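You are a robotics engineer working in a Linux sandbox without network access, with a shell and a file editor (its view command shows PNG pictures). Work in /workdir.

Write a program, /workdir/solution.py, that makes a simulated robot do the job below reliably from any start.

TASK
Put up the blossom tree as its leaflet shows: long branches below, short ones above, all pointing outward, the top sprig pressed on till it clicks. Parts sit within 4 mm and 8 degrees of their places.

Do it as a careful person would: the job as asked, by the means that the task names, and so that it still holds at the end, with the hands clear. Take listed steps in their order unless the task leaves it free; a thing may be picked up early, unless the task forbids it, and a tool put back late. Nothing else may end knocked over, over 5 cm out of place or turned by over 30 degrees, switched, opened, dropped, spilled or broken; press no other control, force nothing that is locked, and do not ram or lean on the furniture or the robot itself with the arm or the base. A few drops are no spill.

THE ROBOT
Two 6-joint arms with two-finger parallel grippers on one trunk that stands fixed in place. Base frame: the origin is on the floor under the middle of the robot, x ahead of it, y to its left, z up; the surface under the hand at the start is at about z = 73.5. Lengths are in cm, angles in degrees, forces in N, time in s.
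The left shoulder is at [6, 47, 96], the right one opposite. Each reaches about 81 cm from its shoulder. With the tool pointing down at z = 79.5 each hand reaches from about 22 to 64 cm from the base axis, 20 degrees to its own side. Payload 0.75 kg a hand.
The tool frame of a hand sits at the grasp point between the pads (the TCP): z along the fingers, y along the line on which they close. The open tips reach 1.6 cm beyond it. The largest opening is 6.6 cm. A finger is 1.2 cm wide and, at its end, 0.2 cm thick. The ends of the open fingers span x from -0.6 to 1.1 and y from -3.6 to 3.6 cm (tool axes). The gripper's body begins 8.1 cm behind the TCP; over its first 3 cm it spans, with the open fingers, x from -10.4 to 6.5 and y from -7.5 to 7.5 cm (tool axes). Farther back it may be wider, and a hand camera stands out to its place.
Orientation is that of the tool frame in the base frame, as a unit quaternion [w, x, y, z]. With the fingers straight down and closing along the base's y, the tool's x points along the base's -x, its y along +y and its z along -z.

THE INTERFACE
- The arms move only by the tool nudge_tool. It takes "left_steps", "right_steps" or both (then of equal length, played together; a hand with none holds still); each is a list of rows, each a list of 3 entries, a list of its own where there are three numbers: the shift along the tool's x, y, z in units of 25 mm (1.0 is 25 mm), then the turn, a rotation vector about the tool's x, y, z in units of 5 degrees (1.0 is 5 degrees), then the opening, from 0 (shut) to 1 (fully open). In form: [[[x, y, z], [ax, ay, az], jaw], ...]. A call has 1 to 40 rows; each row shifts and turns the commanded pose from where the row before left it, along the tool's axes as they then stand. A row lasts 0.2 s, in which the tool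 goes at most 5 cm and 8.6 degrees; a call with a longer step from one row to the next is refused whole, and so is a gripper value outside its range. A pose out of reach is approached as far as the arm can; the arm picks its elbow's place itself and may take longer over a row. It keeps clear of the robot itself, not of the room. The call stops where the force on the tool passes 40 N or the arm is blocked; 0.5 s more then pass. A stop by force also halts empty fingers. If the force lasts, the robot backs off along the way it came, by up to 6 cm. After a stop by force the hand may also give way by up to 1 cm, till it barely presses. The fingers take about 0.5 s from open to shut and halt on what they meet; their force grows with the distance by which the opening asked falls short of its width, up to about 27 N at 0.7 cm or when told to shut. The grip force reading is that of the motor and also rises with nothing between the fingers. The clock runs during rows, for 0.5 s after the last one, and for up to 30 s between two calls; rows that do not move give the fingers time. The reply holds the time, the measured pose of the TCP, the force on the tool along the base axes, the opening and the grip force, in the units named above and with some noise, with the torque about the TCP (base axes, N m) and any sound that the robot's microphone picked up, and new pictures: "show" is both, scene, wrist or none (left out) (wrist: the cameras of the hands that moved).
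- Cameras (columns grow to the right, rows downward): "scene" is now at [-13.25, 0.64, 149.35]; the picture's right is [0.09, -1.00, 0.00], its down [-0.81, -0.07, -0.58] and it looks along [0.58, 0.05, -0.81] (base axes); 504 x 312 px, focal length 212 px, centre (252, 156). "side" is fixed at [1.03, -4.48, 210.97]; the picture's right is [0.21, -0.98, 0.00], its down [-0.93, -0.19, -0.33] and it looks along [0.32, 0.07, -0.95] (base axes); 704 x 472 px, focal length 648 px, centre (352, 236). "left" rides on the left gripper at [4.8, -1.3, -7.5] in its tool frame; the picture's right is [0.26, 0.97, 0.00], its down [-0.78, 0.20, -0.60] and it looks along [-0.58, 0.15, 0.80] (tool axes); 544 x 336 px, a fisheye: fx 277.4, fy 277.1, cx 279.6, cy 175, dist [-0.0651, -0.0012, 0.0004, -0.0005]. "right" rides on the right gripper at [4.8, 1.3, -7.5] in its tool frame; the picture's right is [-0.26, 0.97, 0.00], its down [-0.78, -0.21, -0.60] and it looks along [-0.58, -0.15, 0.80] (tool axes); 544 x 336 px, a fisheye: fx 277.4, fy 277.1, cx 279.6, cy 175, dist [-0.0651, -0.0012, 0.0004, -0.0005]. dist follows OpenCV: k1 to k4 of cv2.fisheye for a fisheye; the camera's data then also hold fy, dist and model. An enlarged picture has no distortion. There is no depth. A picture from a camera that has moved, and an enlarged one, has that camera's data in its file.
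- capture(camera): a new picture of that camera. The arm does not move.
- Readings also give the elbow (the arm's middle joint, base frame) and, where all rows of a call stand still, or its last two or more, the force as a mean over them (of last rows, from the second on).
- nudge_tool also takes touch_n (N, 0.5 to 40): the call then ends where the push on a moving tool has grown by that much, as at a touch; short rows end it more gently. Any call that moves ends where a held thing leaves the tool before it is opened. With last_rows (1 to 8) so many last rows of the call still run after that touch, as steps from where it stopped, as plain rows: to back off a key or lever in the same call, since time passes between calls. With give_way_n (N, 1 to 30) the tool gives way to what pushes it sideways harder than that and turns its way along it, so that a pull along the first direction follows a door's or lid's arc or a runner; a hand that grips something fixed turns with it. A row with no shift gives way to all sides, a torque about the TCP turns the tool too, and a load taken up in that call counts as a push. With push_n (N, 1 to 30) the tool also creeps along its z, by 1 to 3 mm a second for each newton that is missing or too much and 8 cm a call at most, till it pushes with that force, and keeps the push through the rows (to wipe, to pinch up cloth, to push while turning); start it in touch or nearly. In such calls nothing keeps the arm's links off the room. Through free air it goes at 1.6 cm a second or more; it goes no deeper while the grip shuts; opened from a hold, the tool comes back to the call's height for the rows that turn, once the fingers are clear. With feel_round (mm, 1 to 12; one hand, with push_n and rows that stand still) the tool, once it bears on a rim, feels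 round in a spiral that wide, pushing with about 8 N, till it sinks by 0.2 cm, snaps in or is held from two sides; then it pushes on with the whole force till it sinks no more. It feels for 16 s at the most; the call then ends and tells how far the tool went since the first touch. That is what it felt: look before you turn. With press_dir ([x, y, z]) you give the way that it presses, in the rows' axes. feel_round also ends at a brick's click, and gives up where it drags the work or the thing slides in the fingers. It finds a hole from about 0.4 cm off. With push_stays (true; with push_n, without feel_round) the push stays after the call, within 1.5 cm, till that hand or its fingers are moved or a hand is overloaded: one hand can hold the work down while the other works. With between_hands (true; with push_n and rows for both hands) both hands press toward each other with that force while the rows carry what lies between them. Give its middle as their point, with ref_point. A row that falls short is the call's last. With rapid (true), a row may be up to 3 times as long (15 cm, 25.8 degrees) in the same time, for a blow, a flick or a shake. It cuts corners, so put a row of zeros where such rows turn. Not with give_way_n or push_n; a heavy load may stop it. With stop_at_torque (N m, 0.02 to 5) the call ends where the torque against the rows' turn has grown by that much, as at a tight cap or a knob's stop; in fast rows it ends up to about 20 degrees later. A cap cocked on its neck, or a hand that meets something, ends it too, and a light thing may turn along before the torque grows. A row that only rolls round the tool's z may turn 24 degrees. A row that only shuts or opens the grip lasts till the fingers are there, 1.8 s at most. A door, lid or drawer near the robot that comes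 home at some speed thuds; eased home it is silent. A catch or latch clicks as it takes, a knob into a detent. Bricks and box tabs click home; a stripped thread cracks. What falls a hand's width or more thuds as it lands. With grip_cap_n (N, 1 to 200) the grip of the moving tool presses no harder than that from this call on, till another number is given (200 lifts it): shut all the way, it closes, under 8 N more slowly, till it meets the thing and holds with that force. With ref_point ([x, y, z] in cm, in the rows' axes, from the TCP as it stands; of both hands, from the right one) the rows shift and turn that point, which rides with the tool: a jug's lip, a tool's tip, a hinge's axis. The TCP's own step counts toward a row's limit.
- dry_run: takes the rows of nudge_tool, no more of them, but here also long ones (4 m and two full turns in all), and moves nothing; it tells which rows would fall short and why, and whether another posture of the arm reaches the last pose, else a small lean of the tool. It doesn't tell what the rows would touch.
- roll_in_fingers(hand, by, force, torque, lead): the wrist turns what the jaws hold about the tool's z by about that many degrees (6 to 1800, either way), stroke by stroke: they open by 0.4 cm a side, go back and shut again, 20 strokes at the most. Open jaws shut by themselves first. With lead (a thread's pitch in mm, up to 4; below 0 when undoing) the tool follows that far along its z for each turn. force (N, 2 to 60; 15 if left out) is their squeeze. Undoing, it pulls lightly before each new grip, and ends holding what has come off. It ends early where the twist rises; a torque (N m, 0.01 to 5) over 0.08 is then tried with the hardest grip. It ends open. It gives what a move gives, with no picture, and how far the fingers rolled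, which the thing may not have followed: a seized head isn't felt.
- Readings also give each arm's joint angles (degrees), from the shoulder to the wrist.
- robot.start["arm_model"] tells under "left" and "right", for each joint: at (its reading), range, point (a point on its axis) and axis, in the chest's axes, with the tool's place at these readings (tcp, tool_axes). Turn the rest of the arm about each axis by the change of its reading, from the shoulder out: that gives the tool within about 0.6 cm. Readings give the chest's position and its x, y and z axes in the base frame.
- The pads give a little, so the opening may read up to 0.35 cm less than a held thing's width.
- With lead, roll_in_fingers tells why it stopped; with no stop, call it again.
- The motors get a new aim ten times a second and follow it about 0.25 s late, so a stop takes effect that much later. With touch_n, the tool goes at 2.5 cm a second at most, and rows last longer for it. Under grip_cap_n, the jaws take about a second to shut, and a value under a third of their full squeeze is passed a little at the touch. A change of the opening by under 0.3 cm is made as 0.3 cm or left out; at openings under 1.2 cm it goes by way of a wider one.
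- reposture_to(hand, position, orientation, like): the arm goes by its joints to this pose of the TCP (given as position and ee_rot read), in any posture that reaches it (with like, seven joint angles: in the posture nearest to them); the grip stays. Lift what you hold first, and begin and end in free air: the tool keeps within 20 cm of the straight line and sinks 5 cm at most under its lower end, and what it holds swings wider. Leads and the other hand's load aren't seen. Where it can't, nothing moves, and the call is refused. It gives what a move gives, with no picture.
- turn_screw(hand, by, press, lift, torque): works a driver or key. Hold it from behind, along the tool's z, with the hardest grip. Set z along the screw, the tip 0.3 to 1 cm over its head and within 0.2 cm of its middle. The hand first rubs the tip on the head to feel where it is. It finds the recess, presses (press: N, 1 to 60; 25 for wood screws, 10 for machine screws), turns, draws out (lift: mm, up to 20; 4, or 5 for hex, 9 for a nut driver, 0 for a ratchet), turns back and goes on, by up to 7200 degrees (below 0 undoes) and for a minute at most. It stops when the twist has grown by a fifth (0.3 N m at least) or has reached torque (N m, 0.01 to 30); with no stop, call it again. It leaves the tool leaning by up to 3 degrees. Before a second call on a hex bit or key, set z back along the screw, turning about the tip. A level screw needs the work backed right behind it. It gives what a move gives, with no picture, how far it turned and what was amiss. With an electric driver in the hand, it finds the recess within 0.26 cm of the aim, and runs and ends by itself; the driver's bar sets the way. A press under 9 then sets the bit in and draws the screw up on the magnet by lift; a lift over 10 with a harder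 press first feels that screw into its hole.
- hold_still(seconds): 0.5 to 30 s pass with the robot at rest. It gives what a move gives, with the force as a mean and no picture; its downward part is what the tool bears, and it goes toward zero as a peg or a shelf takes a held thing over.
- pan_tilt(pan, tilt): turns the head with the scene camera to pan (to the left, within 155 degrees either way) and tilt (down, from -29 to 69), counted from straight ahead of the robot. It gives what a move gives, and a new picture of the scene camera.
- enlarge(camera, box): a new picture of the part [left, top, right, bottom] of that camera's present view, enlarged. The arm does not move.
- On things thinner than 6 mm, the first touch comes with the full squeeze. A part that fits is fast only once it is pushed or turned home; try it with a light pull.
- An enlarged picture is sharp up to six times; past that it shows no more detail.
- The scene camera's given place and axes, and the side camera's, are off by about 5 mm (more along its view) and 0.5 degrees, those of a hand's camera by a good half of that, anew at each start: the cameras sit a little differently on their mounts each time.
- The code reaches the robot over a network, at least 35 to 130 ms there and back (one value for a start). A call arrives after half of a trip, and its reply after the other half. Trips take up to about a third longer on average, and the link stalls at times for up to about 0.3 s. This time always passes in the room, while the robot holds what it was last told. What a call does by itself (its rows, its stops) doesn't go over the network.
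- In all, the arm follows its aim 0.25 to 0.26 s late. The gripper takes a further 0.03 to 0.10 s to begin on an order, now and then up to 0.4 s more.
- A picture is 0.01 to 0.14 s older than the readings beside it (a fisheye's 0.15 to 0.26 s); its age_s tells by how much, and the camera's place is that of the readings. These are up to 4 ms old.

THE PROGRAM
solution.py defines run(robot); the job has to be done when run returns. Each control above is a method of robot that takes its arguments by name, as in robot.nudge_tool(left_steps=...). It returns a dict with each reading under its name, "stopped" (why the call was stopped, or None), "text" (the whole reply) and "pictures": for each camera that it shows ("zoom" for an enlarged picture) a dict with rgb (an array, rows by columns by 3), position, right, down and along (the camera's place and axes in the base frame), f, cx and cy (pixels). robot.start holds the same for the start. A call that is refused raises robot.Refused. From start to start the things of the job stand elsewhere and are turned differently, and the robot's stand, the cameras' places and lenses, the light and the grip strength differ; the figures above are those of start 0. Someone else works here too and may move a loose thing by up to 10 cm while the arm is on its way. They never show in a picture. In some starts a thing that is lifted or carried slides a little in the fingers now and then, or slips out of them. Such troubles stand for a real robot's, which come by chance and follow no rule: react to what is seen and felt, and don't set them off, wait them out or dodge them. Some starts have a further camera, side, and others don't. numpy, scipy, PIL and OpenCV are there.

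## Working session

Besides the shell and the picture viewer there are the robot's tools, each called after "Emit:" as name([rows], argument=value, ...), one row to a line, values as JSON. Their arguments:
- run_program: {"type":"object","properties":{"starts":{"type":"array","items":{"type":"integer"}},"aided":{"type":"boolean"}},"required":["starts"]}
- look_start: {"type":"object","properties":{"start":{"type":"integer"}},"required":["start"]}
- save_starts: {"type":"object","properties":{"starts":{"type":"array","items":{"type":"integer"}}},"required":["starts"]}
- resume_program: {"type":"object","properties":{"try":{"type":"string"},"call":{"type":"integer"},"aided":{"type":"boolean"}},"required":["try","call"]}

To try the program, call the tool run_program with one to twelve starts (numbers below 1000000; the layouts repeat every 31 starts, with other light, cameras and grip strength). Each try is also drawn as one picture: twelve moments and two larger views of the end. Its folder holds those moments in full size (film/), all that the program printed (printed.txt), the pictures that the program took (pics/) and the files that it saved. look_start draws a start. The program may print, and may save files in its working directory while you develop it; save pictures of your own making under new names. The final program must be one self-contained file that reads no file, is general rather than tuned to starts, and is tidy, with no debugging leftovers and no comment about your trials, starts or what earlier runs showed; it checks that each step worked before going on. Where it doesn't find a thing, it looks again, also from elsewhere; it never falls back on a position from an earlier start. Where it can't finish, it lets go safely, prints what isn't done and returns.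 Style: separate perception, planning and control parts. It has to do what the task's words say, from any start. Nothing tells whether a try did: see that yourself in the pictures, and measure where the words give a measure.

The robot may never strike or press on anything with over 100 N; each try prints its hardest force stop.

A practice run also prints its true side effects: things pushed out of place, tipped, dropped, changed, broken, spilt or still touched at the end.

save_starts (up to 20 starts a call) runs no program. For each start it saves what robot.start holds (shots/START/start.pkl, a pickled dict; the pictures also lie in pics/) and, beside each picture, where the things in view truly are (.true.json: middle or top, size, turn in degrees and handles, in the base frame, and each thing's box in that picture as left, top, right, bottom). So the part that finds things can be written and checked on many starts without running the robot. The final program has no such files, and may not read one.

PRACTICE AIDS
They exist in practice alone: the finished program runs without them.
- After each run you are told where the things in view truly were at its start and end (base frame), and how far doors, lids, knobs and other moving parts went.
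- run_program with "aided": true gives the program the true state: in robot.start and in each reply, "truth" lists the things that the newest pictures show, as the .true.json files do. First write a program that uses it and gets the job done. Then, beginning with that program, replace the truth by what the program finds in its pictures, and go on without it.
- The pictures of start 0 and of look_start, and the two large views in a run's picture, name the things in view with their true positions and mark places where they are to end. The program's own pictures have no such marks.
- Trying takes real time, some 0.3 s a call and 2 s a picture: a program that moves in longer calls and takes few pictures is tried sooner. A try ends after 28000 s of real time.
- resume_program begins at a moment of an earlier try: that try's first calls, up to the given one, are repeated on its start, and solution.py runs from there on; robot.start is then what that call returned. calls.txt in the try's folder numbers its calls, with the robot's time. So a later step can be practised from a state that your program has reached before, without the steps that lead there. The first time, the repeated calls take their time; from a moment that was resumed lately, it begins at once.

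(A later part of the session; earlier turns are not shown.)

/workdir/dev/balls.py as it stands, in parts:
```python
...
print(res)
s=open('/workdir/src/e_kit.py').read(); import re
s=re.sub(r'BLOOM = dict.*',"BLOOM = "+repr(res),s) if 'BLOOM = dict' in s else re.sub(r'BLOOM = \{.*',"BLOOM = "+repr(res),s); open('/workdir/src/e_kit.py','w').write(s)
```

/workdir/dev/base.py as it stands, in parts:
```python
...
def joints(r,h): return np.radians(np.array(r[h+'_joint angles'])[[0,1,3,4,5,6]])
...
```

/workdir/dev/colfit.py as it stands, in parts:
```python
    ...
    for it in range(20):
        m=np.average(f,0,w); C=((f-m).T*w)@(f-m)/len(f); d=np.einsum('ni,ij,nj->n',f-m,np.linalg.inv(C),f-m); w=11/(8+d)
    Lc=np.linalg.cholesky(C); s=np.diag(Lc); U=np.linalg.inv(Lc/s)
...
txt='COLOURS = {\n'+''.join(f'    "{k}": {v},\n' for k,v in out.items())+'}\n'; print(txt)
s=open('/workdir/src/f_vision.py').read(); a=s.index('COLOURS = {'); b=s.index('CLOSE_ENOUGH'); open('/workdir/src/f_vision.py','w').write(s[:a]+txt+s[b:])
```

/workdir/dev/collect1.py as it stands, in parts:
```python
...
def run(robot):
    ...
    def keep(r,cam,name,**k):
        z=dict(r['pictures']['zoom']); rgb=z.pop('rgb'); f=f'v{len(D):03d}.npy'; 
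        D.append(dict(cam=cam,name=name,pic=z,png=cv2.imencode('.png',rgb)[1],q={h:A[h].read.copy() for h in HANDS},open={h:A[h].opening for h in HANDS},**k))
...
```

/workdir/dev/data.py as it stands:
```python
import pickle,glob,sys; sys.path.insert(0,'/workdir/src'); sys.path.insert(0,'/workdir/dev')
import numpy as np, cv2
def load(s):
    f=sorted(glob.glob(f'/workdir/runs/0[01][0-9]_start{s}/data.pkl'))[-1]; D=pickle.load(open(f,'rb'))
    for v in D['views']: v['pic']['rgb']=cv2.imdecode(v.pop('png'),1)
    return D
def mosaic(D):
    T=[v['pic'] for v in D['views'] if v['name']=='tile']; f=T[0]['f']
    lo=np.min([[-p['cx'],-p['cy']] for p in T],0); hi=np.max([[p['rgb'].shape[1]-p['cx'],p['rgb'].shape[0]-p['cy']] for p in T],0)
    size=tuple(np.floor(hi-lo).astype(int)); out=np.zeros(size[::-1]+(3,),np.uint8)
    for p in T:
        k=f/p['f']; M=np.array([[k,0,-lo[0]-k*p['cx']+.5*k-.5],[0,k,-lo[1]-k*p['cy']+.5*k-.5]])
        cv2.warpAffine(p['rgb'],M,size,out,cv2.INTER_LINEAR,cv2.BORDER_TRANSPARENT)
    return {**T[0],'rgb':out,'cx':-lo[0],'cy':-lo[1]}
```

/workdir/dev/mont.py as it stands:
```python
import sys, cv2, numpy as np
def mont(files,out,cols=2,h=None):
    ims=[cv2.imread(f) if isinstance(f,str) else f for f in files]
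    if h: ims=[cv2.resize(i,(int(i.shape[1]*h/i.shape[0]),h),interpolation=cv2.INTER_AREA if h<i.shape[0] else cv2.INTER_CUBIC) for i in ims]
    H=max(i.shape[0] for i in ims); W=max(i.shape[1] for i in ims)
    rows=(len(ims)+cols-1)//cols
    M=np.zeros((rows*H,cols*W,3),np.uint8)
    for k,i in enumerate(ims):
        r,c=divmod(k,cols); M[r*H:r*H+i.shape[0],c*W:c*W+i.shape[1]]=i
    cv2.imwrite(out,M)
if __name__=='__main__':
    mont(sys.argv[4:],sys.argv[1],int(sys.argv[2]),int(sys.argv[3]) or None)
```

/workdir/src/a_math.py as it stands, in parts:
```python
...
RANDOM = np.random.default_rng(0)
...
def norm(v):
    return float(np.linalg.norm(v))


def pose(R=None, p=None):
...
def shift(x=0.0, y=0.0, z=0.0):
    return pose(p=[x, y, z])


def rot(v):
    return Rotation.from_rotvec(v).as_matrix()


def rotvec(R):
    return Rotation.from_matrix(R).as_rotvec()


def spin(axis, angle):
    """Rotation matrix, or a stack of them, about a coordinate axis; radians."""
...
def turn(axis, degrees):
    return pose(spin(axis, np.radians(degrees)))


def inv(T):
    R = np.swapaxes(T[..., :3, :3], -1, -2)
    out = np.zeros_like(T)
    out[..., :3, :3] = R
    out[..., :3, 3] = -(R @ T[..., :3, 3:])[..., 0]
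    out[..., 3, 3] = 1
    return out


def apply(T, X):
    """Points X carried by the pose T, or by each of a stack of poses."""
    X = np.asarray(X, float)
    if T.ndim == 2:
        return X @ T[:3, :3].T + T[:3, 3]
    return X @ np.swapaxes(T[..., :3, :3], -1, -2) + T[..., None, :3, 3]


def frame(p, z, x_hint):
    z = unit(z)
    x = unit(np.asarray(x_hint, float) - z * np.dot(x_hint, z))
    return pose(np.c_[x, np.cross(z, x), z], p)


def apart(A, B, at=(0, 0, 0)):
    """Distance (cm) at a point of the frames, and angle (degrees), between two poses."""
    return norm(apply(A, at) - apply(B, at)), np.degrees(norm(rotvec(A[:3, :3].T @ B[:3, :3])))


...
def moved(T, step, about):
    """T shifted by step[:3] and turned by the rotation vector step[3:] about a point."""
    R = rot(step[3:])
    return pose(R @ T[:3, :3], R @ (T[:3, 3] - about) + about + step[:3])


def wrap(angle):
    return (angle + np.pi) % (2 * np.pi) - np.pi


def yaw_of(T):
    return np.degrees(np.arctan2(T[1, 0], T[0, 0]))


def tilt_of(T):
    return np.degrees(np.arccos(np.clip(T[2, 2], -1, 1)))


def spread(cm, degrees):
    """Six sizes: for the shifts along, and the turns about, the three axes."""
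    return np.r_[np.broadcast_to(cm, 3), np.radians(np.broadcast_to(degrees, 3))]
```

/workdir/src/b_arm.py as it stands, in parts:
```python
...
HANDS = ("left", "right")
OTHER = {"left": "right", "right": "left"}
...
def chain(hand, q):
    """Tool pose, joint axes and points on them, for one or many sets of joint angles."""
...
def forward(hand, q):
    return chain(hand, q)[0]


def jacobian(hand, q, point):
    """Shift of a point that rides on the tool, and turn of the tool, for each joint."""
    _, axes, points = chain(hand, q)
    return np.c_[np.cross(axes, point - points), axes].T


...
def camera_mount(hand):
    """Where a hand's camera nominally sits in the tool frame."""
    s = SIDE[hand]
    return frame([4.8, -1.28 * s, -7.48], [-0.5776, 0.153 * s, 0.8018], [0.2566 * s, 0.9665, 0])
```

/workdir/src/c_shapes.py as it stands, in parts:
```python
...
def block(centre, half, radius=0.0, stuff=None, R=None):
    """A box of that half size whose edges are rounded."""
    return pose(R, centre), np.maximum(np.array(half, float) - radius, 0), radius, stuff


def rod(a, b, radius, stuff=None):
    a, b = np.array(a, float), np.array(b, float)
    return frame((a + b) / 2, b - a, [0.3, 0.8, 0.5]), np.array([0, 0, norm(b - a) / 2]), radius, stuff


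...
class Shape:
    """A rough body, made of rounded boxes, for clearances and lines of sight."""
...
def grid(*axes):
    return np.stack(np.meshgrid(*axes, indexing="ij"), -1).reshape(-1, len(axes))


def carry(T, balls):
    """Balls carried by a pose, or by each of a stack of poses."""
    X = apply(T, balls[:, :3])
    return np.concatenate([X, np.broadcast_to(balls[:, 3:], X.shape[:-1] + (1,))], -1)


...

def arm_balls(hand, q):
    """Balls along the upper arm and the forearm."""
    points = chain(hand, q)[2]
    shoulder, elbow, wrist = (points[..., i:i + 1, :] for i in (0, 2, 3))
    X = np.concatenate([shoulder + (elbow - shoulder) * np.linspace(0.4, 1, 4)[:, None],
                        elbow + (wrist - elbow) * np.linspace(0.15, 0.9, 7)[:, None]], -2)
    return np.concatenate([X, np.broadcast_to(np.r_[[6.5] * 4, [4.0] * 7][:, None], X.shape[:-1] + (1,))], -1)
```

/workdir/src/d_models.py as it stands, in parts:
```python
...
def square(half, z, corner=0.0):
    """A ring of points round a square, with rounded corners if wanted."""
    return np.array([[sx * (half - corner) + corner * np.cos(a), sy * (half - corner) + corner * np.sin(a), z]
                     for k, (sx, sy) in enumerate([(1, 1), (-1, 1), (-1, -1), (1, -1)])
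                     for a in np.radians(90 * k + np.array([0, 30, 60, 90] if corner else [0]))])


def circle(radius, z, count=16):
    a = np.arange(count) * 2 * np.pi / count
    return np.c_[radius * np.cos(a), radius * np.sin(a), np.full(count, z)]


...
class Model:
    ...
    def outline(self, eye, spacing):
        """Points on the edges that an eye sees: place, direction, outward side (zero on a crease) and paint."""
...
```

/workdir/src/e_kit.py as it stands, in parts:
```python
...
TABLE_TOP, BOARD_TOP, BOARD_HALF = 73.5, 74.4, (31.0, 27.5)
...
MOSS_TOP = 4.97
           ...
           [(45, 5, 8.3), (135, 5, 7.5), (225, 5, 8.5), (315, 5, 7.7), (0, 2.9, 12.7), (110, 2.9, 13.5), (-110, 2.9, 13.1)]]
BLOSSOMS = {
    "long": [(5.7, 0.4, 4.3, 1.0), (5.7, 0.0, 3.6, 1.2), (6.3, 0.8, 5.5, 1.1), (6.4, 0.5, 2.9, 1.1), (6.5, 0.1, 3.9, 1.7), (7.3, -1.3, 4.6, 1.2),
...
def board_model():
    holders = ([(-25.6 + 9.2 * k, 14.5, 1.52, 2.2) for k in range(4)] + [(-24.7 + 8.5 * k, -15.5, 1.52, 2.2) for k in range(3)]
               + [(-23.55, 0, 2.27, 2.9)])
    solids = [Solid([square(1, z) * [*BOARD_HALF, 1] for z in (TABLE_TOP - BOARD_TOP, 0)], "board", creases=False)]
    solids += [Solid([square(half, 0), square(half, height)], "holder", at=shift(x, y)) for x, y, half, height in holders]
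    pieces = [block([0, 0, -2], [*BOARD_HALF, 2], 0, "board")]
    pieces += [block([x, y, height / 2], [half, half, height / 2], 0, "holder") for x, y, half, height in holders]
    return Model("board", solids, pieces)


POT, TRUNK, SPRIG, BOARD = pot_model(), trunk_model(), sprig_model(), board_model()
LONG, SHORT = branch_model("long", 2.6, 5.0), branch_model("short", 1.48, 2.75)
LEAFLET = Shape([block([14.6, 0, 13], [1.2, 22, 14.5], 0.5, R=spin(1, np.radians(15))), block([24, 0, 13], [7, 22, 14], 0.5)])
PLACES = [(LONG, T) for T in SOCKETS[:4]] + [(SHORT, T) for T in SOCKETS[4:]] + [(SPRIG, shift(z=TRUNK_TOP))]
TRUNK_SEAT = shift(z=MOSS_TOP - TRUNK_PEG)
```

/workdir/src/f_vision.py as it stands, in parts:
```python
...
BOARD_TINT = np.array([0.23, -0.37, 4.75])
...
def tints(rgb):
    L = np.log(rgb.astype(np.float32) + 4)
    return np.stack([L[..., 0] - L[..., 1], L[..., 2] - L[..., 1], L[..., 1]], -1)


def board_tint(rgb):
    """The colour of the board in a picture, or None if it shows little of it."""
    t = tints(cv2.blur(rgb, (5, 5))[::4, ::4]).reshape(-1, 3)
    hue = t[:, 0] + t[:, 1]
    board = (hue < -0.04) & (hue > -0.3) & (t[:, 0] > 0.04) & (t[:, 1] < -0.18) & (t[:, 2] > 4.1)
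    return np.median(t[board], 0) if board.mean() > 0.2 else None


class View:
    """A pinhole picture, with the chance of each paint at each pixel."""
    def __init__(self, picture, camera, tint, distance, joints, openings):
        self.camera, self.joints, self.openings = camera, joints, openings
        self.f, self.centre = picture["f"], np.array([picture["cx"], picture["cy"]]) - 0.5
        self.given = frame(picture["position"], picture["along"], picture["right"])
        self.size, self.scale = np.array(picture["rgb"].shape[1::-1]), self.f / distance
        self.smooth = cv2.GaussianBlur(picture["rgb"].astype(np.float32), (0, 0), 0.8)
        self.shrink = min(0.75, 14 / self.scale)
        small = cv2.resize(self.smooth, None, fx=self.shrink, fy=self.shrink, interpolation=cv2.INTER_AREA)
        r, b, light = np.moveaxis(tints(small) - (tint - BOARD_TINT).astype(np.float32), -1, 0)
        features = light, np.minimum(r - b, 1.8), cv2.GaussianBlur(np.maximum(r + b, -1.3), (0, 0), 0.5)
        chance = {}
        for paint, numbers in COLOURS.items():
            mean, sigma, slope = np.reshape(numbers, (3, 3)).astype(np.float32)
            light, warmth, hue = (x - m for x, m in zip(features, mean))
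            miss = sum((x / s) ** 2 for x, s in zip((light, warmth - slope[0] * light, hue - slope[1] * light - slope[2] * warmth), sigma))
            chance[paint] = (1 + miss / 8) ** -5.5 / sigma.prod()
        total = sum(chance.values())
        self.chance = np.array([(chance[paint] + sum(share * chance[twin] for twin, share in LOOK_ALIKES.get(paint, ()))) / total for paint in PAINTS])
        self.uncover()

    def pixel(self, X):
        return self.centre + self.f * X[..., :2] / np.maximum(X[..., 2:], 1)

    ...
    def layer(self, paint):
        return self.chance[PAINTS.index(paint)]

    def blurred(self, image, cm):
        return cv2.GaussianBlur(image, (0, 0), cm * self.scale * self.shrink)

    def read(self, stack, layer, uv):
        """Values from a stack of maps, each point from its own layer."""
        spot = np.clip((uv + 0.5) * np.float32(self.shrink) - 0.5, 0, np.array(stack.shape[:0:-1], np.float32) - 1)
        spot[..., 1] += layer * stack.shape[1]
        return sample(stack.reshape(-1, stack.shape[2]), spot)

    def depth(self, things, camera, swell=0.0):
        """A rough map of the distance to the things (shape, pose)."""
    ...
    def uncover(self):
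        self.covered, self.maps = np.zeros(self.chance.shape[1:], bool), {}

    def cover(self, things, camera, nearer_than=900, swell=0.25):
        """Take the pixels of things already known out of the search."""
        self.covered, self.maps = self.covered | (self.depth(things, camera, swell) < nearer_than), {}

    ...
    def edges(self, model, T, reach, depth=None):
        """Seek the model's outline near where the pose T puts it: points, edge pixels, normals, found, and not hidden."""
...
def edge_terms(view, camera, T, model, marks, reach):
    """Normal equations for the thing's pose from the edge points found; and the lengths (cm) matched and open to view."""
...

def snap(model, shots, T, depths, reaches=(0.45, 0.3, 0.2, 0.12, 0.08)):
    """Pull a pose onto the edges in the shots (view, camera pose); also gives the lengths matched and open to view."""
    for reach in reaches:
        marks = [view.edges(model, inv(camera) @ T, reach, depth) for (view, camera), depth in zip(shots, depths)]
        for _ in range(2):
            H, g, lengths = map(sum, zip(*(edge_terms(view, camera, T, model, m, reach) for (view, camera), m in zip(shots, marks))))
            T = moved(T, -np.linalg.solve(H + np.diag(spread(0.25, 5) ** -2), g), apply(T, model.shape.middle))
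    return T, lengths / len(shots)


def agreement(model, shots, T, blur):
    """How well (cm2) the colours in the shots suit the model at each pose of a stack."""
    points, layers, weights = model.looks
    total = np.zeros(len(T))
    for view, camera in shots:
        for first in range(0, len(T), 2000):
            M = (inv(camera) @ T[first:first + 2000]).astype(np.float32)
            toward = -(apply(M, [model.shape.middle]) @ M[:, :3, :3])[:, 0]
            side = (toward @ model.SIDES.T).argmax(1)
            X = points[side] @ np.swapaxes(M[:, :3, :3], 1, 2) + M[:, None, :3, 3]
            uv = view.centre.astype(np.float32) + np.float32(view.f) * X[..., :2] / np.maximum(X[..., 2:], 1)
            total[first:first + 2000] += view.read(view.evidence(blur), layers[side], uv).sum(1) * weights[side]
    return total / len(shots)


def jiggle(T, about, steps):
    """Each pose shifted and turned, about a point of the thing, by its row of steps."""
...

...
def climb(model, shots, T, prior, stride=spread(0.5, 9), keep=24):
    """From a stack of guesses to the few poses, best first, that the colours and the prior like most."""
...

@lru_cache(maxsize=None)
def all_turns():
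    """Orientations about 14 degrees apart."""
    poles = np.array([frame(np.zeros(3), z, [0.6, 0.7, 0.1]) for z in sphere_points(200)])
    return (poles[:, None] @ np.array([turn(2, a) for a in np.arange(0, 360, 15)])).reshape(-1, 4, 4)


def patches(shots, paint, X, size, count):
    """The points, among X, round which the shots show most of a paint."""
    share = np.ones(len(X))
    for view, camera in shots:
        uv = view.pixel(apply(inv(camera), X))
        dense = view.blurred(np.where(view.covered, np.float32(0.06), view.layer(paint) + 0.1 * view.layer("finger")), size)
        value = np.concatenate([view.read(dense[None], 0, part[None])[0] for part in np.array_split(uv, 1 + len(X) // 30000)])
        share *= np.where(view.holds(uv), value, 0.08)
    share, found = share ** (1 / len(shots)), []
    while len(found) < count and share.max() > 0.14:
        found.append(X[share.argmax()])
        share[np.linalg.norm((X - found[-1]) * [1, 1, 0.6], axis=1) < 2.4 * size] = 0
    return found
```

```bash
cd /workdir; python - <<'E'
s=open('src/c_shapes.py').read()
a=s.index('@lru_cache(maxsize=None)\ndef gripper_shape'); b=s.index('def arm_balls')
s=s[:a]+'''@lru_cache(maxsize=None)
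def gripper_shape(millimetres):
    """A hand in its tool frame, with the fingers that far apart."""
    pieces = [block([-0.1, 0, -8.4], [2.9, 7.6, 1.3], 0.8), block([-0.8, 0, -11.3], [3.0, 2.4, 2.0], 1.0),
              block([-8.0, 0, -11.3], [3.0, 2.7, 2.5], 1.2), block([-4.0, 0, -13.0], [3.0, 2.0, 1.5], 1.4),
              rod([0, 0, -15.5], [0, 0, -20], 3.8), rod([5.0, -1.4, -8.1], [5.0, 1.4, -8.1], 1.4), rod([4.6, 0, -9.3], [2.0, 0, -11.0], 1.6)]
    for side in (-1, 1):
        for z in (1.5, 1.2, 0.85, 0.4, -0.15, -0.85, -1.7, -2.7, -3.9):
            back = 1.6 - z
            radius = 0.1 + back / 6.3
            y, x = side * (millimetres / 20 + radius + 0.05 * max(-z, 0)), 0.6 + 0.35 * back - radius
            pieces.append(rod([-x, y, z], [x, y, z], radius))
        pieces.append(block([0, side * (millimetres / 20 + 1.3), -6.0], [2.0, 1.3, 1.3], 1.1))
    return Shape(pieces)


def gripper(opening):
    return gripper_shape(int(round(10 * opening)))


'''+s[b:]+'''

def arm_shape(hand, q):
    _, _, points = chain(hand, q)
    return Shape([rod(0.6 * points[0] + 0.4 * points[2], points[2], 6.5), rod(points[2], points[3], 4.0)])
'''
open('src/c_shapes.py','w').write(s)
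E
cat > src/g_world.py <<'E'
from f_vision import *

SHOT_SLACK = spread(0.03, 0.1)
TABLE = Shape([block([0, -40, TABLE_TOP - BOARD_TOP - 5], [36, 90, 5]), block([45, 0, 40], [12, 120, 60])])
ROBOT = Shape([block([-12, 0, 70], [30, 70, 13.5]), block([-10, 0, 110], [12, 18, 40], 2)])


def twists(F, point):
    """How a point moves and turns for each small step of the frame F along and about its own axes."""
    R = F[:3, :3]
    return np.block([[R, np.cross(R.T, point - F[:3, 3]).T], [np.zeros((3, 3)), R]])


class Body:
    """One thing of the kit, lying in the room or held in a hand."""

    def __init__(self, model):
        self.model, self.hand, self.sure, self.failures = model, None, False, 0


class Belief:
    """An extended Kalman filter over the joints' offsets, the cameras' mounts and the things' poses."""

    def __init__(self):
        self.value, self.cov = {}, np.zeros((0, 0))
        for hand in HANDS:
            self.put(("joints", hand), np.zeros(6), np.radians([1.5, 1.5, 1.5, 2.5, 2.5, 2.5]))
            self.put(hand, np.eye(4), spread(0.3, 0.4))
        self.put("scene", np.eye(4), spread([0.5, 0.5, 1.0], 0.5))

    def copy(self):
        twin = Belief.__new__(Belief)
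        twin.value, twin.cov = dict(self.value), self.cov.copy()
        return twin

    def span(self, key):
        first = 6 * list(self.value).index(key)
        return slice(first, first + 6)

    def put(self, key, value, sigma):
        """Set a part of the state anew; a body's doubt is about its middle, in the axes of the room or of its hand."""
        if key not in self.value:
            self.cov = np.pad(self.cov, (0, 6))
        self.value[key] = value
        at = self.span(key)
        self.cov[at], self.cov[:, at] = 0, 0
        self.loosen(key, sigma)

    def loosen(self, key, sigma, pivot=None):
        """Add doubt; a body may turn about a point of its own."""
        at, L = self.span(key), np.eye(6)
        if pivot is not None:
            L = twists(pose(p=apply(self.value[key], pivot)), apply(self.value[key], key.model.shape.middle))
        self.cov[at, at] += (L * np.square(sigma)) @ L.T

    def drop(self, key):
        at = self.span(key)
        self.cov = np.delete(np.delete(self.cov, at, 0), at, 1)
        del self.value[key]

    def nudge(self, step):
        for key, s in zip(list(self.value), step.reshape(-1, 6)):
            T = self.value[key]
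            if isinstance(key, Body):
                self.value[key] = moved(T, s, apply(T, key.model.shape.middle))
            else:
                self.value[key] = T + s if T.ndim == 1 else T @ pose(rot(s[3:]), s[:3])

    def tool(self, hand, joints):
        return forward(hand, joints[hand] + self.value["joints", hand])

    def camera(self, view):
        base = self.tool(view.camera, view.joints) @ camera_mount(view.camera) if view.camera in HANDS else view.given
        return base @ self.value[view.camera] @ self.value.get(view, np.eye(4))

    def place(self, body, joints):
        return self.value[body] if body.hand is None else self.tool(body.hand, joints) @ self.value[body]

    def swing(self, body, joints, point):
        """How a point that rides on the body moves and turns in the room with each part of the state."""
        middle, A = apply(self.place(body, joints), body.model.shape.middle), np.zeros((6, len(self.cov)))
        A[:, self.span(body)] = twists(pose(self.tool(body.hand, joints)[:3, :3] if body.hand else None, middle), point)
        if body.hand:
            A[:, self.span(("joints", body.hand))] = jacobian(body.hand, joints[body.hand] + self.value["joints", body.hand], point)
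        return A

    def sway(self, view, body):
        """The same for the body's middle as the view's camera sees it."""
        middle = apply(self.place(body, view.joints), body.model.shape.middle)
        A = self.swing(body, view.joints, middle)
        for key in (view.camera, view):
            if key in self.value:
                A[:, self.span(key)] = -twists(self.camera(view), middle)
        if view.camera in HANDS:
            A[:, self.span(("joints", view.camera))] -= jacobian(view.camera, view.joints[view.camera] + self.value["joints", view.camera], middle)
        return A

    def hand_to(self, body, hand, joints):
        """From now on the body rides in that hand, or rests in the room."""
        T, at = self.place(body, joints), self.span(body)
        middle, F = apply(T, body.model.shape.middle), np.eye(len(self.cov))
        F[at] = self.swing(body, joints, middle)
        if hand:
            tool = self.tool(hand, joints)
            F[at, self.span(("joints", hand))] -= jacobian(hand, joints[hand] + self.value["joints", hand], middle)
            F[at], T = np.kron(np.eye(2), tool[:3, :3].T) @ F[at], inv(tool) @ T
        self.value[body], self.cov, body.hand = T, F @ self.cov @ F.T, hand
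        self.loosen(body, spread(0.02, 0.1))

    def trace(self, pairs, guesses, reaches=(0.2, 0.12, 0.08)):
        """Fit outlines for pairs of (view, body, depth map of what may hide it), starting from guessed poses of the bodies.

        Returns the new belief, and for each pair the lengths of edge matched and open to view."""
        new = self.copy()
        views = list(dict.fromkeys(pair[0] for pair in pairs))
        for view in views:
            new.put(view, np.eye(4), SHOT_SLACK)
        prior, total = np.linalg.inv(new.cov), np.zeros(len(new.cov))
        for reach in (None, *reaches):
            marks = [reach and view.edges(body.model, inv(new.camera(view)) @ new.place(body, view.joints), reach, depth) for view, body, depth in pairs]
            for _ in range(3):
                H, g, lengths = prior.copy(), prior @ total, []
                for (view, body, _), mark in zip(pairs, marks):
                    camera, T = new.camera(view), new.place(body, view.joints)
                    if reach:
                        h, slope, length = edge_terms(view, camera, T, body.model, mark, reach)
                        lengths.append(length)
                    else:
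                        goal, middle = camera @ inv(self.camera(view)) @ guesses[body], body.model.shape.middle
                        h = np.diag(spread(0.02, 0.2) ** -2)
                        slope = h @ np.r_[apply(T, middle) - apply(goal, middle), rotvec(T[:3, :3] @ goal[:3, :3].T)]
                    A = new.sway(view, body)
                    H, g = H + A.T @ h @ A, g + A.T @ slope
                step = -np.linalg.solve(H, g)
                new.nudge(step)
                total += step
        new.cov, new.surprise = np.linalg.inv(H), total @ prior @ total
        for view in views:
            new.drop(view)
        return new, np.array(lengths)


class Room:
    """All that is known: the belief, the things, how far the tree is built, and the arms' latest readings."""

    def __init__(self):
        self.belief, self.joints, self.openings = Belief(), {}, {}
        self.board, self.pot, self.trunk = Body(BOARD), Body(POT), Body(TRUNK)
        self.parts, self.mounted, self.planted = [], {}, False

    def known(self, body):
        return body in self.belief.value

    def place(self, body):
        return self.belief.place(body, self.joints)

    def posture(self, hand):
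        return self.joints[hand] + self.belief.value["joints", hand]

    def tool(self, hand):
        return forward(hand, self.posture(hand))

    def load(self, hand):
        return next((body for body in [self.trunk] + self.parts if body.hand == hand), None)

    def forget(self, body):
        if self.known(body):
            self.belief.drop(body)
        body.hand, body.sure, self.parts = None, False, [part for part in self.parts if part is not body]

    def things(self, without=(), joints=None):
        """Shapes and poses of the kit."""
        bodies = [body for body in [self.pot, self.trunk] + self.parts if self.known(body) and body not in without]
        things = [(body.model.shape, self.belief.place(body, joints or self.joints)) for body in bodies]
        if self.known(self.trunk) and "mounted" not in without:
            things += [(PLACES[index][0].shape, self.place(self.trunk) @ seat) for index, seat in self.mounted.items()]
        return things

    def furniture(self):
        board = self.place(self.board)
        return [(BOARD.shape, board), (LEAFLET, board), (TABLE, board), (ROBOT, np.eye(4))]

    def hands(self, hands=HANDS, joints=None, openings=None):
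        return [(gripper((openings or self.openings)[hand]), self.belief.tool(hand, joints or self.joints)) for hand in hands]

    def limbs(self, hands=HANDS):
        return self.hands(hands) + [(arm_shape(hand, self.posture(hand)), np.eye(4)) for hand in hands]

    def obstacles(self, hand, without=()):
        return self.things([self.load(hand), *without]) + self.furniture() + self.limbs([OTHER[hand]])

    def floor_gap(self, model, T):
        """Height of the lowest point over the board or the table, for each pose of a stack."""
        balls = carry(inv(self.place(self.board)) @ T, model.shape.balls)
        on_board = (np.abs(balls[..., :2]) < BOARD_HALF).all(-1)
        return (balls[..., 2] - balls[..., 3] + np.where(on_board, 0, BOARD_TOP - TABLE_TOP)).min(-1)
E
cat > src/j_eyes.py <<'E'
from g_world import *

HEAD_PAN, HEAD_TILT, TILE = -3, 50, (105, 65)
GOOD_MATCH = 0.55
LEAST_EDGE = {"pot": 25, "trunk": 20, "long": 4.5, "short": 4.0, "sprig": 2.5}
AT_REST = spread([0.06, 0.06, 0.03], 0.6)


class Eyes:
    """Takes pictures, and finds and follows the things of the kit in them."""

    def __init__(self, robot, room):
        self.robot, self.room = robot, room
        self.lenses = {camera: robot.start["pictures"][camera] for camera in HANDS}
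        self.lenses["scene"] = robot.pan_tilt(pan=HEAD_PAN, tilt=HEAD_TILT)["pictures"]["scene"]
        self.tints = {camera: [] for camera in self.lenses}

    def eye(self, camera):
        lens, room = self.lenses[camera], self.room
        base = room.tool(camera) @ camera_mount(camera) if camera in HANDS else frame(lens["position"], lens["along"], lens["right"])
        return base @ room.belief.value[camera]

    def spots(self, camera, points):
        """Where points lie in the camera's plain picture."""
        lens, X = self.lenses[camera], apply(inv(self.eye(camera)), points)
        radius = np.hypot(X[:, 0], X[:, 1]) + 1e-9
        angle = np.minimum(np.arctan2(radius, X[:, 2]), 1.4)
        bent = angle * (1 + lens["dist"][0] * angle ** 2 + lens["dist"][1] * angle ** 4) if camera in HANDS else np.tan(angle)
        return [lens["cx"], lens["cy"]] + X[:, :2] * (lens["f"] * bent / radius)[:, None]

    def enlarge(self, camera, box):
        return self.robot.enlarge(camera=camera, box=[int(edge) for edge in box])["pictures"]["zoom"]

    def view(self, camera, picture, distance):
        tint = board_tint(picture["rgb"])
        self.tints[camera] += [] if tint is None else [tint]
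        tint = np.median(self.tints[camera] or self.tints["scene"] or [BOARD_TINT], 0)
        return View(picture, camera, tint, distance, dict(self.room.joints), dict(self.room.openings))

    def shoot(self, camera, centre, radius):
        """An enlarged view of a ball of the room, in a list; empty if the camera does not face it."""
        eye, size = self.eye(camera), np.array(self.lenses[camera]["rgb"].shape[1::-1])
        distance = apply(inv(eye), centre)[2]
        if distance < 3:
            return []
        spots = self.spots(camera, apply(frame(centre, centre - eye[:3, 3], eye[:3, 0]), circle(radius, 0)))
        rim = [60, 0] if camera in HANDS else [0, 0]
        low, high = np.maximum(spots.min(0), rim), np.minimum(spots.max(0), size - rim)
        if (high - low).min() < 20:
            return []
        return [self.view(camera, self.enlarge(camera, np.r_[low, high]), distance)]

    def panorama(self):
        """The whole table in one sharp view, joined from enlarged tiles of the scene camera."""
        spots = self.spots("scene", grid([22, 82], [-48, 40], [74, 84]))
        low, high = np.maximum(spots.min(0), 0), np.minimum(spots.max(0), self.lenses["scene"]["rgb"].shape[1::-1])
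        corners = grid(*[np.linspace(a, b - size, int(np.ceil((b - a) / (size - 1)))).astype(int) for a, b, size in zip(low, high, TILE)])
        tiles = [self.enlarge("scene", np.r_[corner, corner + TILE]) for corner in corners]
        centres = np.array([[tile["cx"], tile["cy"]] for tile in tiles])
        centre = centres.max(0)
        size = (centre - centres.min(0) + tiles[0]["rgb"].shape[1::-1]).astype(int)
        rgb = np.zeros((size[1], size[0], 3), np.uint8)
        for tile, offset in zip(tiles, centre - centres):
            cv2.warpAffine(tile["rgb"], np.c_[np.eye(2), offset], size.tolist(), rgb, cv2.INTER_LINEAR, cv2.BORDER_TRANSPARENT)
        return self.view("scene", {**tiles[0], "rgb": rgb, "cx": centre[0], "cy": centre[1]}, 98)

    def shots(self, views):
        return [(view, self.room.belief.camera(view)) for view in views]

    def screens(self, view, without):
        """What may stand in front of a thing in this view."""
        return self.room.things(without, view.joints) + self.room.hands(HANDS, view.joints, view.openings)

    def depths(self, views, without):
        return [view.depth(self.screens(view, without), camera, -0.05) for view, camera in self.shots(views)]

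    def best_fit(self, views, guesses, depths, prior=lambda T: 0):
        """Of guesses (model, pose), the one whose edges and colours suit best: score, model, pose, and edge lengths."""
        shots, fits = self.shots(views), []
        for model, T in guesses:
            T, (matched, open_) = snap(model, shots, T, depths)
            score = agreement(model, shots, T[None], 0.15)[0] + 0.5 * matched - 0.15 * open_ + np.sum(prior(T[None]))
            fits.append((score, model, T, np.array([matched, open_])))
        return max(fits, key=lambda fit: fit[0])

    def near(self, belief, views, body, depths):
        """The best pose for a body within its doubt."""
        model, T = body.model, belief.place(body, views[-1].joints)
        middle, A = apply(T, model.shape.middle), belief.sway(views[-1], body)
        doubt = A @ belief.cov @ A.T + np.diag(spread(0.06, 0.4) ** 2)
        firmness = np.linalg.inv(doubt)

        def prior(poses):
            d = np.c_[apply(poses, [model.shape.middle])[:, 0] - middle, rotvec(poses[:, :3, :3] @ T[:3, :3].T)]
            return -0.4 * np.sqrt(np.einsum("ni,ij,nj->n", d, firmness, d) + 4)

        fit = self.best_fit(views, [(model, T)], depths, prior)
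        if fit[3][0] < 0.78 * fit[3][1]:
            for view, camera in self.shots(views):
                view.uncover()
                view.cover(self.screens(view, [body]), camera, apply(inv(camera), middle)[2] - 1, -0.05)
            steps = RANDOM.multivariate_normal(np.zeros(6), doubt, 2000) * RANDOM.uniform(0, 2, (2000, 1))
            poses = jiggle(np.repeat(T[None], len(steps), 0), model.shape.middle, steps)
            poses, _ = climb(model, self.shots(views), poses, prior, np.minimum(np.sqrt(np.diag(doubt)), spread(0.5, 9)), 15)
            fit = max(fit, self.best_fit(views, [(model, guess) for guess in poses[:3]], depths, prior), key=lambda fit: fit[0])
        return fit[2]

    def observe(self, views, *bodies):
        """Refine the poses of bodies from views; returns those that were found where they were thought to be."""
        room = self.room
        if not views:
            return []
        depths = {body: self.depths(views, [body]) for body in bodies}
        guesses = {body: self.near(room.belief, views, body, depths[body]) for body in bodies}
        pairs = [(view, body, depth) for body in bodies for view, depth in zip(views, depths[body])]
        while pairs:
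            belief, lengths = room.belief.trace(pairs, guesses)
            self.report(pairs, lengths, belief)
            good = (lengths[:, 0] > 0.35 * lengths[:, 1]) & (lengths[:, 0] > 1)
            for body in bodies:
                own = np.array([pair[1] is body for pair in pairs])
                matched, open_ = lengths[own].sum(0)
                good &= ~own | (matched > max(GOOD_MATCH * open_, LEAST_EDGE[body.model.name]))
            if good.all():
                room.belief = belief
                break
            pairs = [pair for pair, keep in zip(pairs, good) if keep]
        return [body for body in bodies if any(pair[1] is body for pair in pairs)]

    def report(self, pairs, lengths, belief):
        pass

    def find_board(self, view):
        t, (x, y) = np.linspace(-1, 1, 14), BOARD_HALF
        rim = np.r_[np.c_[np.full(14, -x), y * t], np.c_[25 * t - 6, np.full(14, y)], np.c_[25 * t - 6, np.full(14, -y)]]
        outward = np.repeat([[-1, 0], [0, 1], [0, -1]], 14, 0)
        X = np.r_[np.c_[rim - outward, np.zeros(len(rim))], np.c_[rim + 1.2 * outward, np.full(len(rim), TABLE_TOP - BOARD_TOP)]]
        poses = upright(grid(np.arange(46, 76, 0.7), np.arange(-22, 16, 0.7), [BOARD_TOP], np.arange(-7.5, 8, 1.5)))
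        contrast = view.blurred(view.layer("board") - view.layer("table") - view.layer("bark"), 0.7)
        seen = view.read(contrast[None], 0, view.pixel(apply(inv(self.room.belief.camera(view)) @ poses, X)))
        score = seen[:, :len(rim)].mean(1) - seen[:, len(rim):].mean(1)
        if score.max() > 0.6:
            board, T = self.room.board, poses[score.argmax()]
            self.room.belief.put(board, T, spread([1, 1, 0.02], [0.02, 0.02, 1]))
            self.room.belief, _ = self.room.belief.trace([(view, board, None)], {board: T}, (1, 0.6, 0.3, 0.2))

    def field(self, heights):
        """Points of a grid over the board and the table round it, outside the leaflet."""
        X = grid(np.arange(-37, 22, 0.5), np.arange(-48, 45, 0.5), heights)
        return apply(self.room.place(self.room.board), X[(X[:, 0] < 10) | (np.abs(X[:, 1]) > 21)])

    def resting(self, model, turns, spot, eye):
        """Poses that rest on the board with the model's coloured part where the eye sees the spot."""
        T, balls, heart = turns.copy(), carry(turns, model.shape.balls), apply(turns, [model.heart])[:, 0]
        height = BOARD_TOP - 0.2 - (balls[..., 2] - balls[..., 3]).min(-1) + heart[:, 2]
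        T[:, :3, 3] = eye + (spot - eye) * ((height - eye[2]) / (spot[2] - eye[2]))[:, None] - heart
        return T

    def gravity(self, model):
        def prior(T):
            gap = self.room.floor_gap(model, T)
            return -3 * np.maximum(-gap - 0.3, 0) - np.maximum(gap - 0.3, 0)
        return prior

    def clear_known(self, views, without=()):
        for view, camera in self.shots(views):
            view.uncover()
            view.cover(self.screens(view, without) + [(LEAFLET, self.room.place(self.room.board))], camera)

    def adopt(self, views, body, fit, sigma):
        """Take a fitted pose for the body's, if its edges bear that out."""
        _, body.model, T, (matched, open_) = fit
        self.room.belief.put(body, T, sigma)
        return matched > GOOD_MATCH * open_ and bool(self.observe(views, body))

    def find_pot(self, views):
        pot, shots = self.room.pot, self.shots(views)
        self.room.forget(pot)
        self.clear_known(views)
        for spot in patches(shots, "moss", self.field([MOSS_TOP]), 3, 2):
            around = np.arange(-3, 3.1, 0.5)
            poses = upright(grid(spot[0] + around, spot[1] + around, [BOARD_TOP], np.arange(-45, 45, 5)))
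            poses, _ = climb(POT, shots, poses, lambda T: 0, spread([0.5, 0.5, 0], [0, 0, 6]), 15)
            fit = self.best_fit(views, [(POT, T) for T in poses[:2]], self.depths(views, [pot]))
            level = upright([[*fit[2][:2, 3], BOARD_TOP, yaw_of(fit[2])]])[0]
            if self.adopt(views, pot, (0, POT, level, fit[3]), spread([0.6, 0.6, 0.03], [0.1, 0.1, 4])):
                return
        self.room.forget(pot)

    def find_trunk(self, views):
        room, shots = self.room, self.shots(views)
        room.forget(room.trunk)
        self.clear_known(views)
        standing = np.array([turn(2, yaw) for yaw in range(0, 360, 8)])
        if room.planted and room.known(room.pot):
            poses = room.place(room.pot) @ np.array([turn(2, 90 * k) @ TRUNK_SEAT for k in range(4)])
        else:
            spots = patches(shots, "socket", self.field([3, 6, 9, 12] if len(views) > 1 else [8]), 0.7, 7)
            if not spots:
                return
            spot, around = np.median(spots, 0), np.arange(-4, 4.1, 1)
            poses = []
            for turns, offsets in ((standing, around), (all_turns()[np.abs(all_turns()[:, 2, 2]) < 0.6], around[1::2])):
                resting = self.resting(TRUNK, turns, spot, shots[0][1][:3, 3])
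                poses += list(climb(TRUNK, shots, np.concatenate([shift(x, y) @ resting for x, y in grid(offsets, offsets)]), self.gravity(TRUNK))[0][:2])
            poses = [climb(TRUNK, shots, (T @ turn(2, 90 * k))[None], self.gravity(TRUNK), keep=6)[0][0] for T in poses for k in range(4)]
            poses = np.array(poses)[np.argsort(-agreement(TRUNK, shots, np.array(poses), 0.15))[:5]]
        fit = self.best_fit(views, [(TRUNK, T) for T in poses], self.depths(views, [room.trunk, "mounted"]))
        if not self.adopt(views, room.trunk, fit, spread(0.5, 4)):
            room.forget(room.trunk)

    def part_guesses(self, views, spot):
        """For each kind of part, likely poses with its blossoms at the spot."""
        shots, guesses = self.shots(views), []
        for model in (LONG, SHORT, SPRIG):
            poses = np.r_[self.resting(model, all_turns(), spot, shots[0][1][:3, 3])]
            if len(views) > 1:
                hanging = all_turns().copy()
                hanging[:, :3, 3] = spot - apply(hanging, [model.heart])[:, 0]
                poses = np.r_[poses, hanging]
            guesses += [(model, T) for T in climb(model, shots, poses, self.gravity(model))[0][:2]]
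            if model is not SPRIG:
                stands = self.room.place(self.room.board) @ STANDS
                score = agreement(model, shots, stands, 0.4) - 99 * (np.linalg.norm(apply(stands, [model.heart])[:, 0] - spot, axis=1) > 8)
                guesses += [(model, stands[score.argmax()])] * int(score.max() > 0)
        return guesses

    def find_parts(self, views):
        """Add the branches and the sprig that the views show and that are not known yet."""
        room, shots = self.room, self.shots(views)
        for _ in range(2):
            self.clear_known(views)
            spots = patches(shots, "bloom", self.field([1, 2.5, 4, 5.5] if len(views) > 1 else [2]), 1.5, 12)
            depths = self.depths(views, [])
            fits = [self.best_fit(views, self.part_guesses(views, spot), depths) for spot in spots]
            for _, model, T, (matched, open_) in sorted(fits, key=lambda fit: -fit[0]):
                if agreement(model, shots, T[None], 0.15)[0] > 1.5:
                    room.parts.append(Body(model))
                    room.belief.put(room.parts[-1], T, spread(0.4, 5))
                    room.parts[-1].match = matched / max(open_, 1)
                    for view, camera in shots:
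                        view.cover([(model.shape, T)], camera)

    def identify(self, views, body):
        """Settle, from close views, what a loose part is and how it lies; False if there is none."""
        room, spot = self.room, apply(self.room.place(body), body.model.heart)
        self.clear_known(views, [body])
        guesses = [(body.model, self.near(room.belief, views, body, self.depths(views, [body])))]
        fit = self.best_fit(views, guesses, self.depths(views, [body]))
        if fit[3][0] < max(0.72 * fit[3][1], 2 * LEAST_EDGE[body.model.name]) or not body.sure:
            self.clear_known(views, [body])
            around = np.arange(-4, 4.1, 0.5)
            for found in patches(self.shots(views), "bloom", spot + grid(around, around, around), 1.3, 1):
                guesses += self.part_guesses(views, found)
            fit = self.best_fit(views, guesses, self.depths(views, [body]))
        body.sure = self.adopt(views, body, fit, spread(0.5, 8))
        return body.sure
E
python - <<'E'
s=open('/workdir/src/a_math.py').read()
s=s.replace('def inv(T):','''def upright(rows):
    """A stack of poses from rows of x, y, z and yaw in degrees."""
    rows = np.asarray(rows, float)
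    T = np.tile(np.eye(4), (len(rows), 1, 1))
    T[:, :3, :3], T[:, :3, 3] = spin(2, np.radians(rows[:, 3])), rows[:, :3]
    return T


def inv(T):''')
open('/workdir/src/a_math.py','w').write(s)
s=open('/workdir/src/e_kit.py').read()
s=s.replace('''    holders = ([(-25.6 + 9.2 * k, 14.5, 1.52, 2.2) for k in range(4)] + [(-24.7 + 8.5 * k, -15.5, 1.52, 2.2) for k in range(3)]
               + [(-23.55, 0, 2.27, 2.9)])
''','').replace('in holders]','in HOLDERS]')
s=s.replace('BLOSSOMS = {','''HOLDERS = ([(-25.6 + 9.2 * k, 14.5, 1.52, 2.2) for k in range(4)] + [(-24.7 + 8.5 * k, -15.5, 1.52, 2.2) for k in range(3)]
           + [(-23.55, 0, 2.27, 2.9)])
STANDS = upright([(x, y, height, yaw) for x, y, _, height in HOLDERS[:-1] for yaw in (0, 90, 180, 270)])
BLOSSOMS = {''')
open('/workdir/src/e_kit.py','w').write(s)
E
cat > dev/vis.py <<'E'
import sys
from data import *
from j_eyes import *
from mont import mont
import time
np.set_printoptions(precision=2,suppress=True,linewidth=170)
CENTRE={'long':[5.3,0,2.35],'short':[2.95,-.3,2.2],'sprig':[0,0,3.6],'trunk':[0,0,8.35],'pot':[0,0,2.7]}
PAL=np.array([[30,70,130],[160,160,160],[0,230,255],[80,230,80],[20,120,60],[200,80,20],[120,180,255],[190,220,235],[60,20,90],[40,40,40],[255,255,255],[255,0,255]],np.float32)
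def classes(v): return np.einsum('khw,kc->hwc',v.chance/v.chance.sum(0),PAL).astype(np.uint8)
def draw(v,T,model,im=None,col=(255,0,255),balls=False):
    if im is None: im=v.smooth[:,:,::-1].astype(np.uint8).copy()
    X=model.outline(inv(T)[:3,3],3/v.scale)[0]; Y=apply(T,X); Y=Y[Y[:,2]>3]
    for u in v.pixel(Y): cv2.circle(im,(int(round(u[0])),int(round(u[1]))),0,col,-1)
    for p in model.shape.pieces:
        if p[3]=='bloom' and balls:
            c=apply(T,p[0][:3,3])
            if c[2]>3: cv2.circle(im,v.pixel(c).round().astype(int).tolist(),int(p[2]*v.f/c[2]),col,1)
    return im
def offline(s):
    D=load(s); E=Eyes.__new__(Eyes); E.room=R=Room(); E.tints={c:[] for c in ('scene',)+HANDS}
    R.joints=D['views'][0]['q']; R.openings=D['views'][0]['open']; D['S']=E.view('scene',mosaic(D),98); D['V']=[v for v in D['views'] if v['cam']!='scene']
    return D,E,R
def mk(E,v):
    E.room.joints=v['q']; return E.view(v['cam'],v['pic'],norm(v['pic']['position']-v['centre']))
def judge(truth,m,T):
    tr=min([x for x in truth if m.name in x['name'] or m.name in('long','short','sprig') and ('branch' in x['name'] or 'sprig' in x['name'])],key=lambda t:norm(apply(T,CENTRE[m.name])-t['centre']))
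    e=norm(apply(T,CENTRE[m.name])-tr['centre']); per=dict(pot=4,sprig=2).get(m.name,1)
    ok=m.name in tr['name'] and abs(tilt_of(T)-tr['tilt'])<10 and abs(wrap(per*np.radians(yaw_of(T)-tr['yaw'])))<.2*per and e<2
    return ok,f"{m.name} {apply(T,CENTRE[m.name])} e{e:.1f} {tilt_of(T):.0f},{yaw_of(T):.0f}|{tr['name'][:5]} {tr['tilt']},{tr['yaw']}"
E
cat > dev/s7.py <<'E'
from vis import *
for s in map(int,sys.argv[1:]):
    D,E,R=offline(s); S=D['S']; t=time.time(); E.find_board(S); E.find_pot([S]); E.find_trunk([S]); t1=time.time()-t; E.find_parts([S]); t2=time.time()-t
    J=[(b,*judge(D['truth'],b.model,R.place(b))) for b in [R.pot,R.trunk]+R.parts if R.known(b)]
    print('start',s,sum(j[1] for j in J),'of',len(J),round(t1,1),round(t2,1),np.array([b.match for b in R.parts]))
    for b,ok,txt in J:
        if not ok: print('   BAD',txt,getattr(b,'match',''))
    im=None
    for b,_,_ in J: im=draw(S,inv(R.belief.camera(S))@R.place(b),b.model,im)
    cv2.imwrite(f'/tmp/s{s}.png',im)
E
dev/py dev/s7.py 13 19 10 17 4 12 16
```

```text
start 13 8 of 10 1.9 5.2 [0.92 0.88 0.89 0.89 0.82 1.   0.62 0.64]
   BAD sprig [36.3   4.71 78.15] e3.4 17,-101|top s 92,92.0 1.0
   BAD short [ 53.36 -20.7   77.06] e2.0 20,-92|short 1,-88.0 0.6166666666666667
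start 19 8 of 10 1.7 5.2 [0.8  0.9  0.73 0.97 0.8  0.65 0.81 0.  ]
   BAD short [ 57.36 -33.92  76.2 ] e0.7 102,-92|short 125,-100.0 0.8095238095238095
   BAD sprig [68.97 13.55 76.75] e5.5 84,-146|long  2,92.0 0.0
start 10 9 of 10 1.6 4.7 [0.66 0.87 0.85 0.64 0.94 0.73 0.69 0.69]
   BAD long [31.35  7.02 80.35] e5.3 64,-80|long  53,-42.0 0.8513513513513514
start 17 10 of 10 1.6 4.8 [0.9  0.89 0.9  0.71 0.94 0.83 0.83 0.63]
start 4 10 of 10 1.7 4.8 [0.89 0.93 0.68 0.72 0.68 0.71 0.68 0.95]
start 12 9 of 10 1.7 4.9 [0.93 0.82 0.89 0.69 0.69 0.63 0.71 0.81]
   BAD short [ 51.17 -38.92  76.16] e1.5 99,-54|short 87,-55.0 0.6266666666666666
start 16 9 of 10 1.6 4.6 [0.86 0.86 0.83 0.84 0.96 0.79 0.74 0.67]
   BAD long [50.81 26.3  79.38] e6.1 42,-89|long  53,-36.0 0.8369565217391305
```

```bash
cd /workdir; python - <<'E'
s=open('src/f_vision.py').read()
a=s.index('def snap'); b=s.index('def agreement')
s=s[:a]+'''def snap(model, shots, T, depths, reaches=(0.45, 0.3, 0.2, 0.12, 0.08)):
    """Pull a pose onto the edges in the shots (view, camera pose); also gives the lengths matched and open to view."""
    tether, total = np.diag(spread(0.2, 5) ** -2), np.zeros(6)
    for reach in reaches:
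        marks = [view.edges(model, inv(camera) @ T, reach, depth) for (view, camera), depth in zip(shots, depths)]
        for _ in range(2):
            H, g, lengths = map(sum, zip(*(edge_terms(view, camera, T, model, m, reach) for (view, camera), m in zip(shots, marks))))
            step = -np.linalg.solve(H + tether, g + tether @ total)
            T, total = moved(T, step, apply(T, model.shape.middle)), total + step
    return T, lengths / len(shots)


'''+s[b:]
open('src/f_vision.py','w').write(s)
s=open('src/j_eyes.py').read()
s=s.replace('def best_fit(self, views, guesses, depths, prior=lambda T: 0):','def best_fit(self, views, guesses, depths, prior=None):')
s=s.replace('+ np.sum(prior(T[None]))','+ (prior or self.gravity(model))(T[None])[0]')
s=s.replace('''            gap = self.room.floor_gap(model, T)
            return -3 * np.maximum(-gap - 0.3, 0) - np.maximum(gap - 0.3, 0)''','''            gap = 0 * T[:, 0, 0] if model is TRUNK and self.room.planted else self.room.floor_gap(model, T)
            return -3 * np.maximum(-gap - 0.3, 0) - 1.5 * np.maximum(gap - 0.3, 0)''')
s=s.replace("poses = np.r_[self.resting(model, all_turns(), spot, shots[0][1][:3, 3])]","poses = self.resting(model, all_turns(), spot, shots[0][1][:3, 3])")
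s=s.replace("self.gravity(model))[0][:2]]\n            if model is not SPRIG","self.gravity(model))[0][:3]]\n            if model is not SPRIG")
open('src/j_eyes.py','w').write(s)
E
dev/py dev/s7.py 13 19 10 17 4 12 16
```

```text
start 13 9 of 10 2.0 5.5 [0.92 0.89 0.86 0.89 0.83 0.98 0.62 0.68]
   BAD short [ 52.26 -20.1   78.71] e0.3 40,-67|short 1,-88.0 0.6829268292682926
start 19 8 of 10 1.7 5.0 [0.84 0.9  0.73 0.97 0.73 0.81 0.59 0.11]
   BAD short [ 57.48 -33.98  76.06] e0.6 101,-93|short 125,-100.0 0.8095238095238095
   BAD long [70.77 14.17 77.81] e7.1 92,126|long  2,92.0 0.10958904109589042
start 10 9 of 10 1.5 5.0 [0.88 0.79 0.92 0.97 0.73 0.49 0.64 0.69]
   BAD long [30.95  7.38 80.13] e5.4 61,-92|long  53,-42.0 0.9189189189189191
start 17 10 of 10 1.5 4.6 [0.9  0.9  0.92 0.74 0.94 0.85 0.87 0.64]
start 4 10 of 10 1.6 4.7 [0.93 0.73 0.71 0.71 0.61 0.68 0.68 0.87]
start 12 9 of 10 1.8 5.2 [0.93 0.82 0.97 0.65 0.67 0.7  0.76 0.62]
   BAD short [ 49.74 -18.7   77.09] e1.4 97,-45|short 87,-46.0 0.6470588235294118
start 16 8 of 10 1.6 5.0 [0.96 0.86 0.8  0.74 0.96 0.79 0.77 0.68]
   BAD sprig [ 50.24 -32.11  75.26] e0.7 94,140|top s 104,-26.0 0.9555555555555555
   BAD long [49.98 26.34 79.82] e6.9 40,-97|long  53,-36.0 0.7659574468085106
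```

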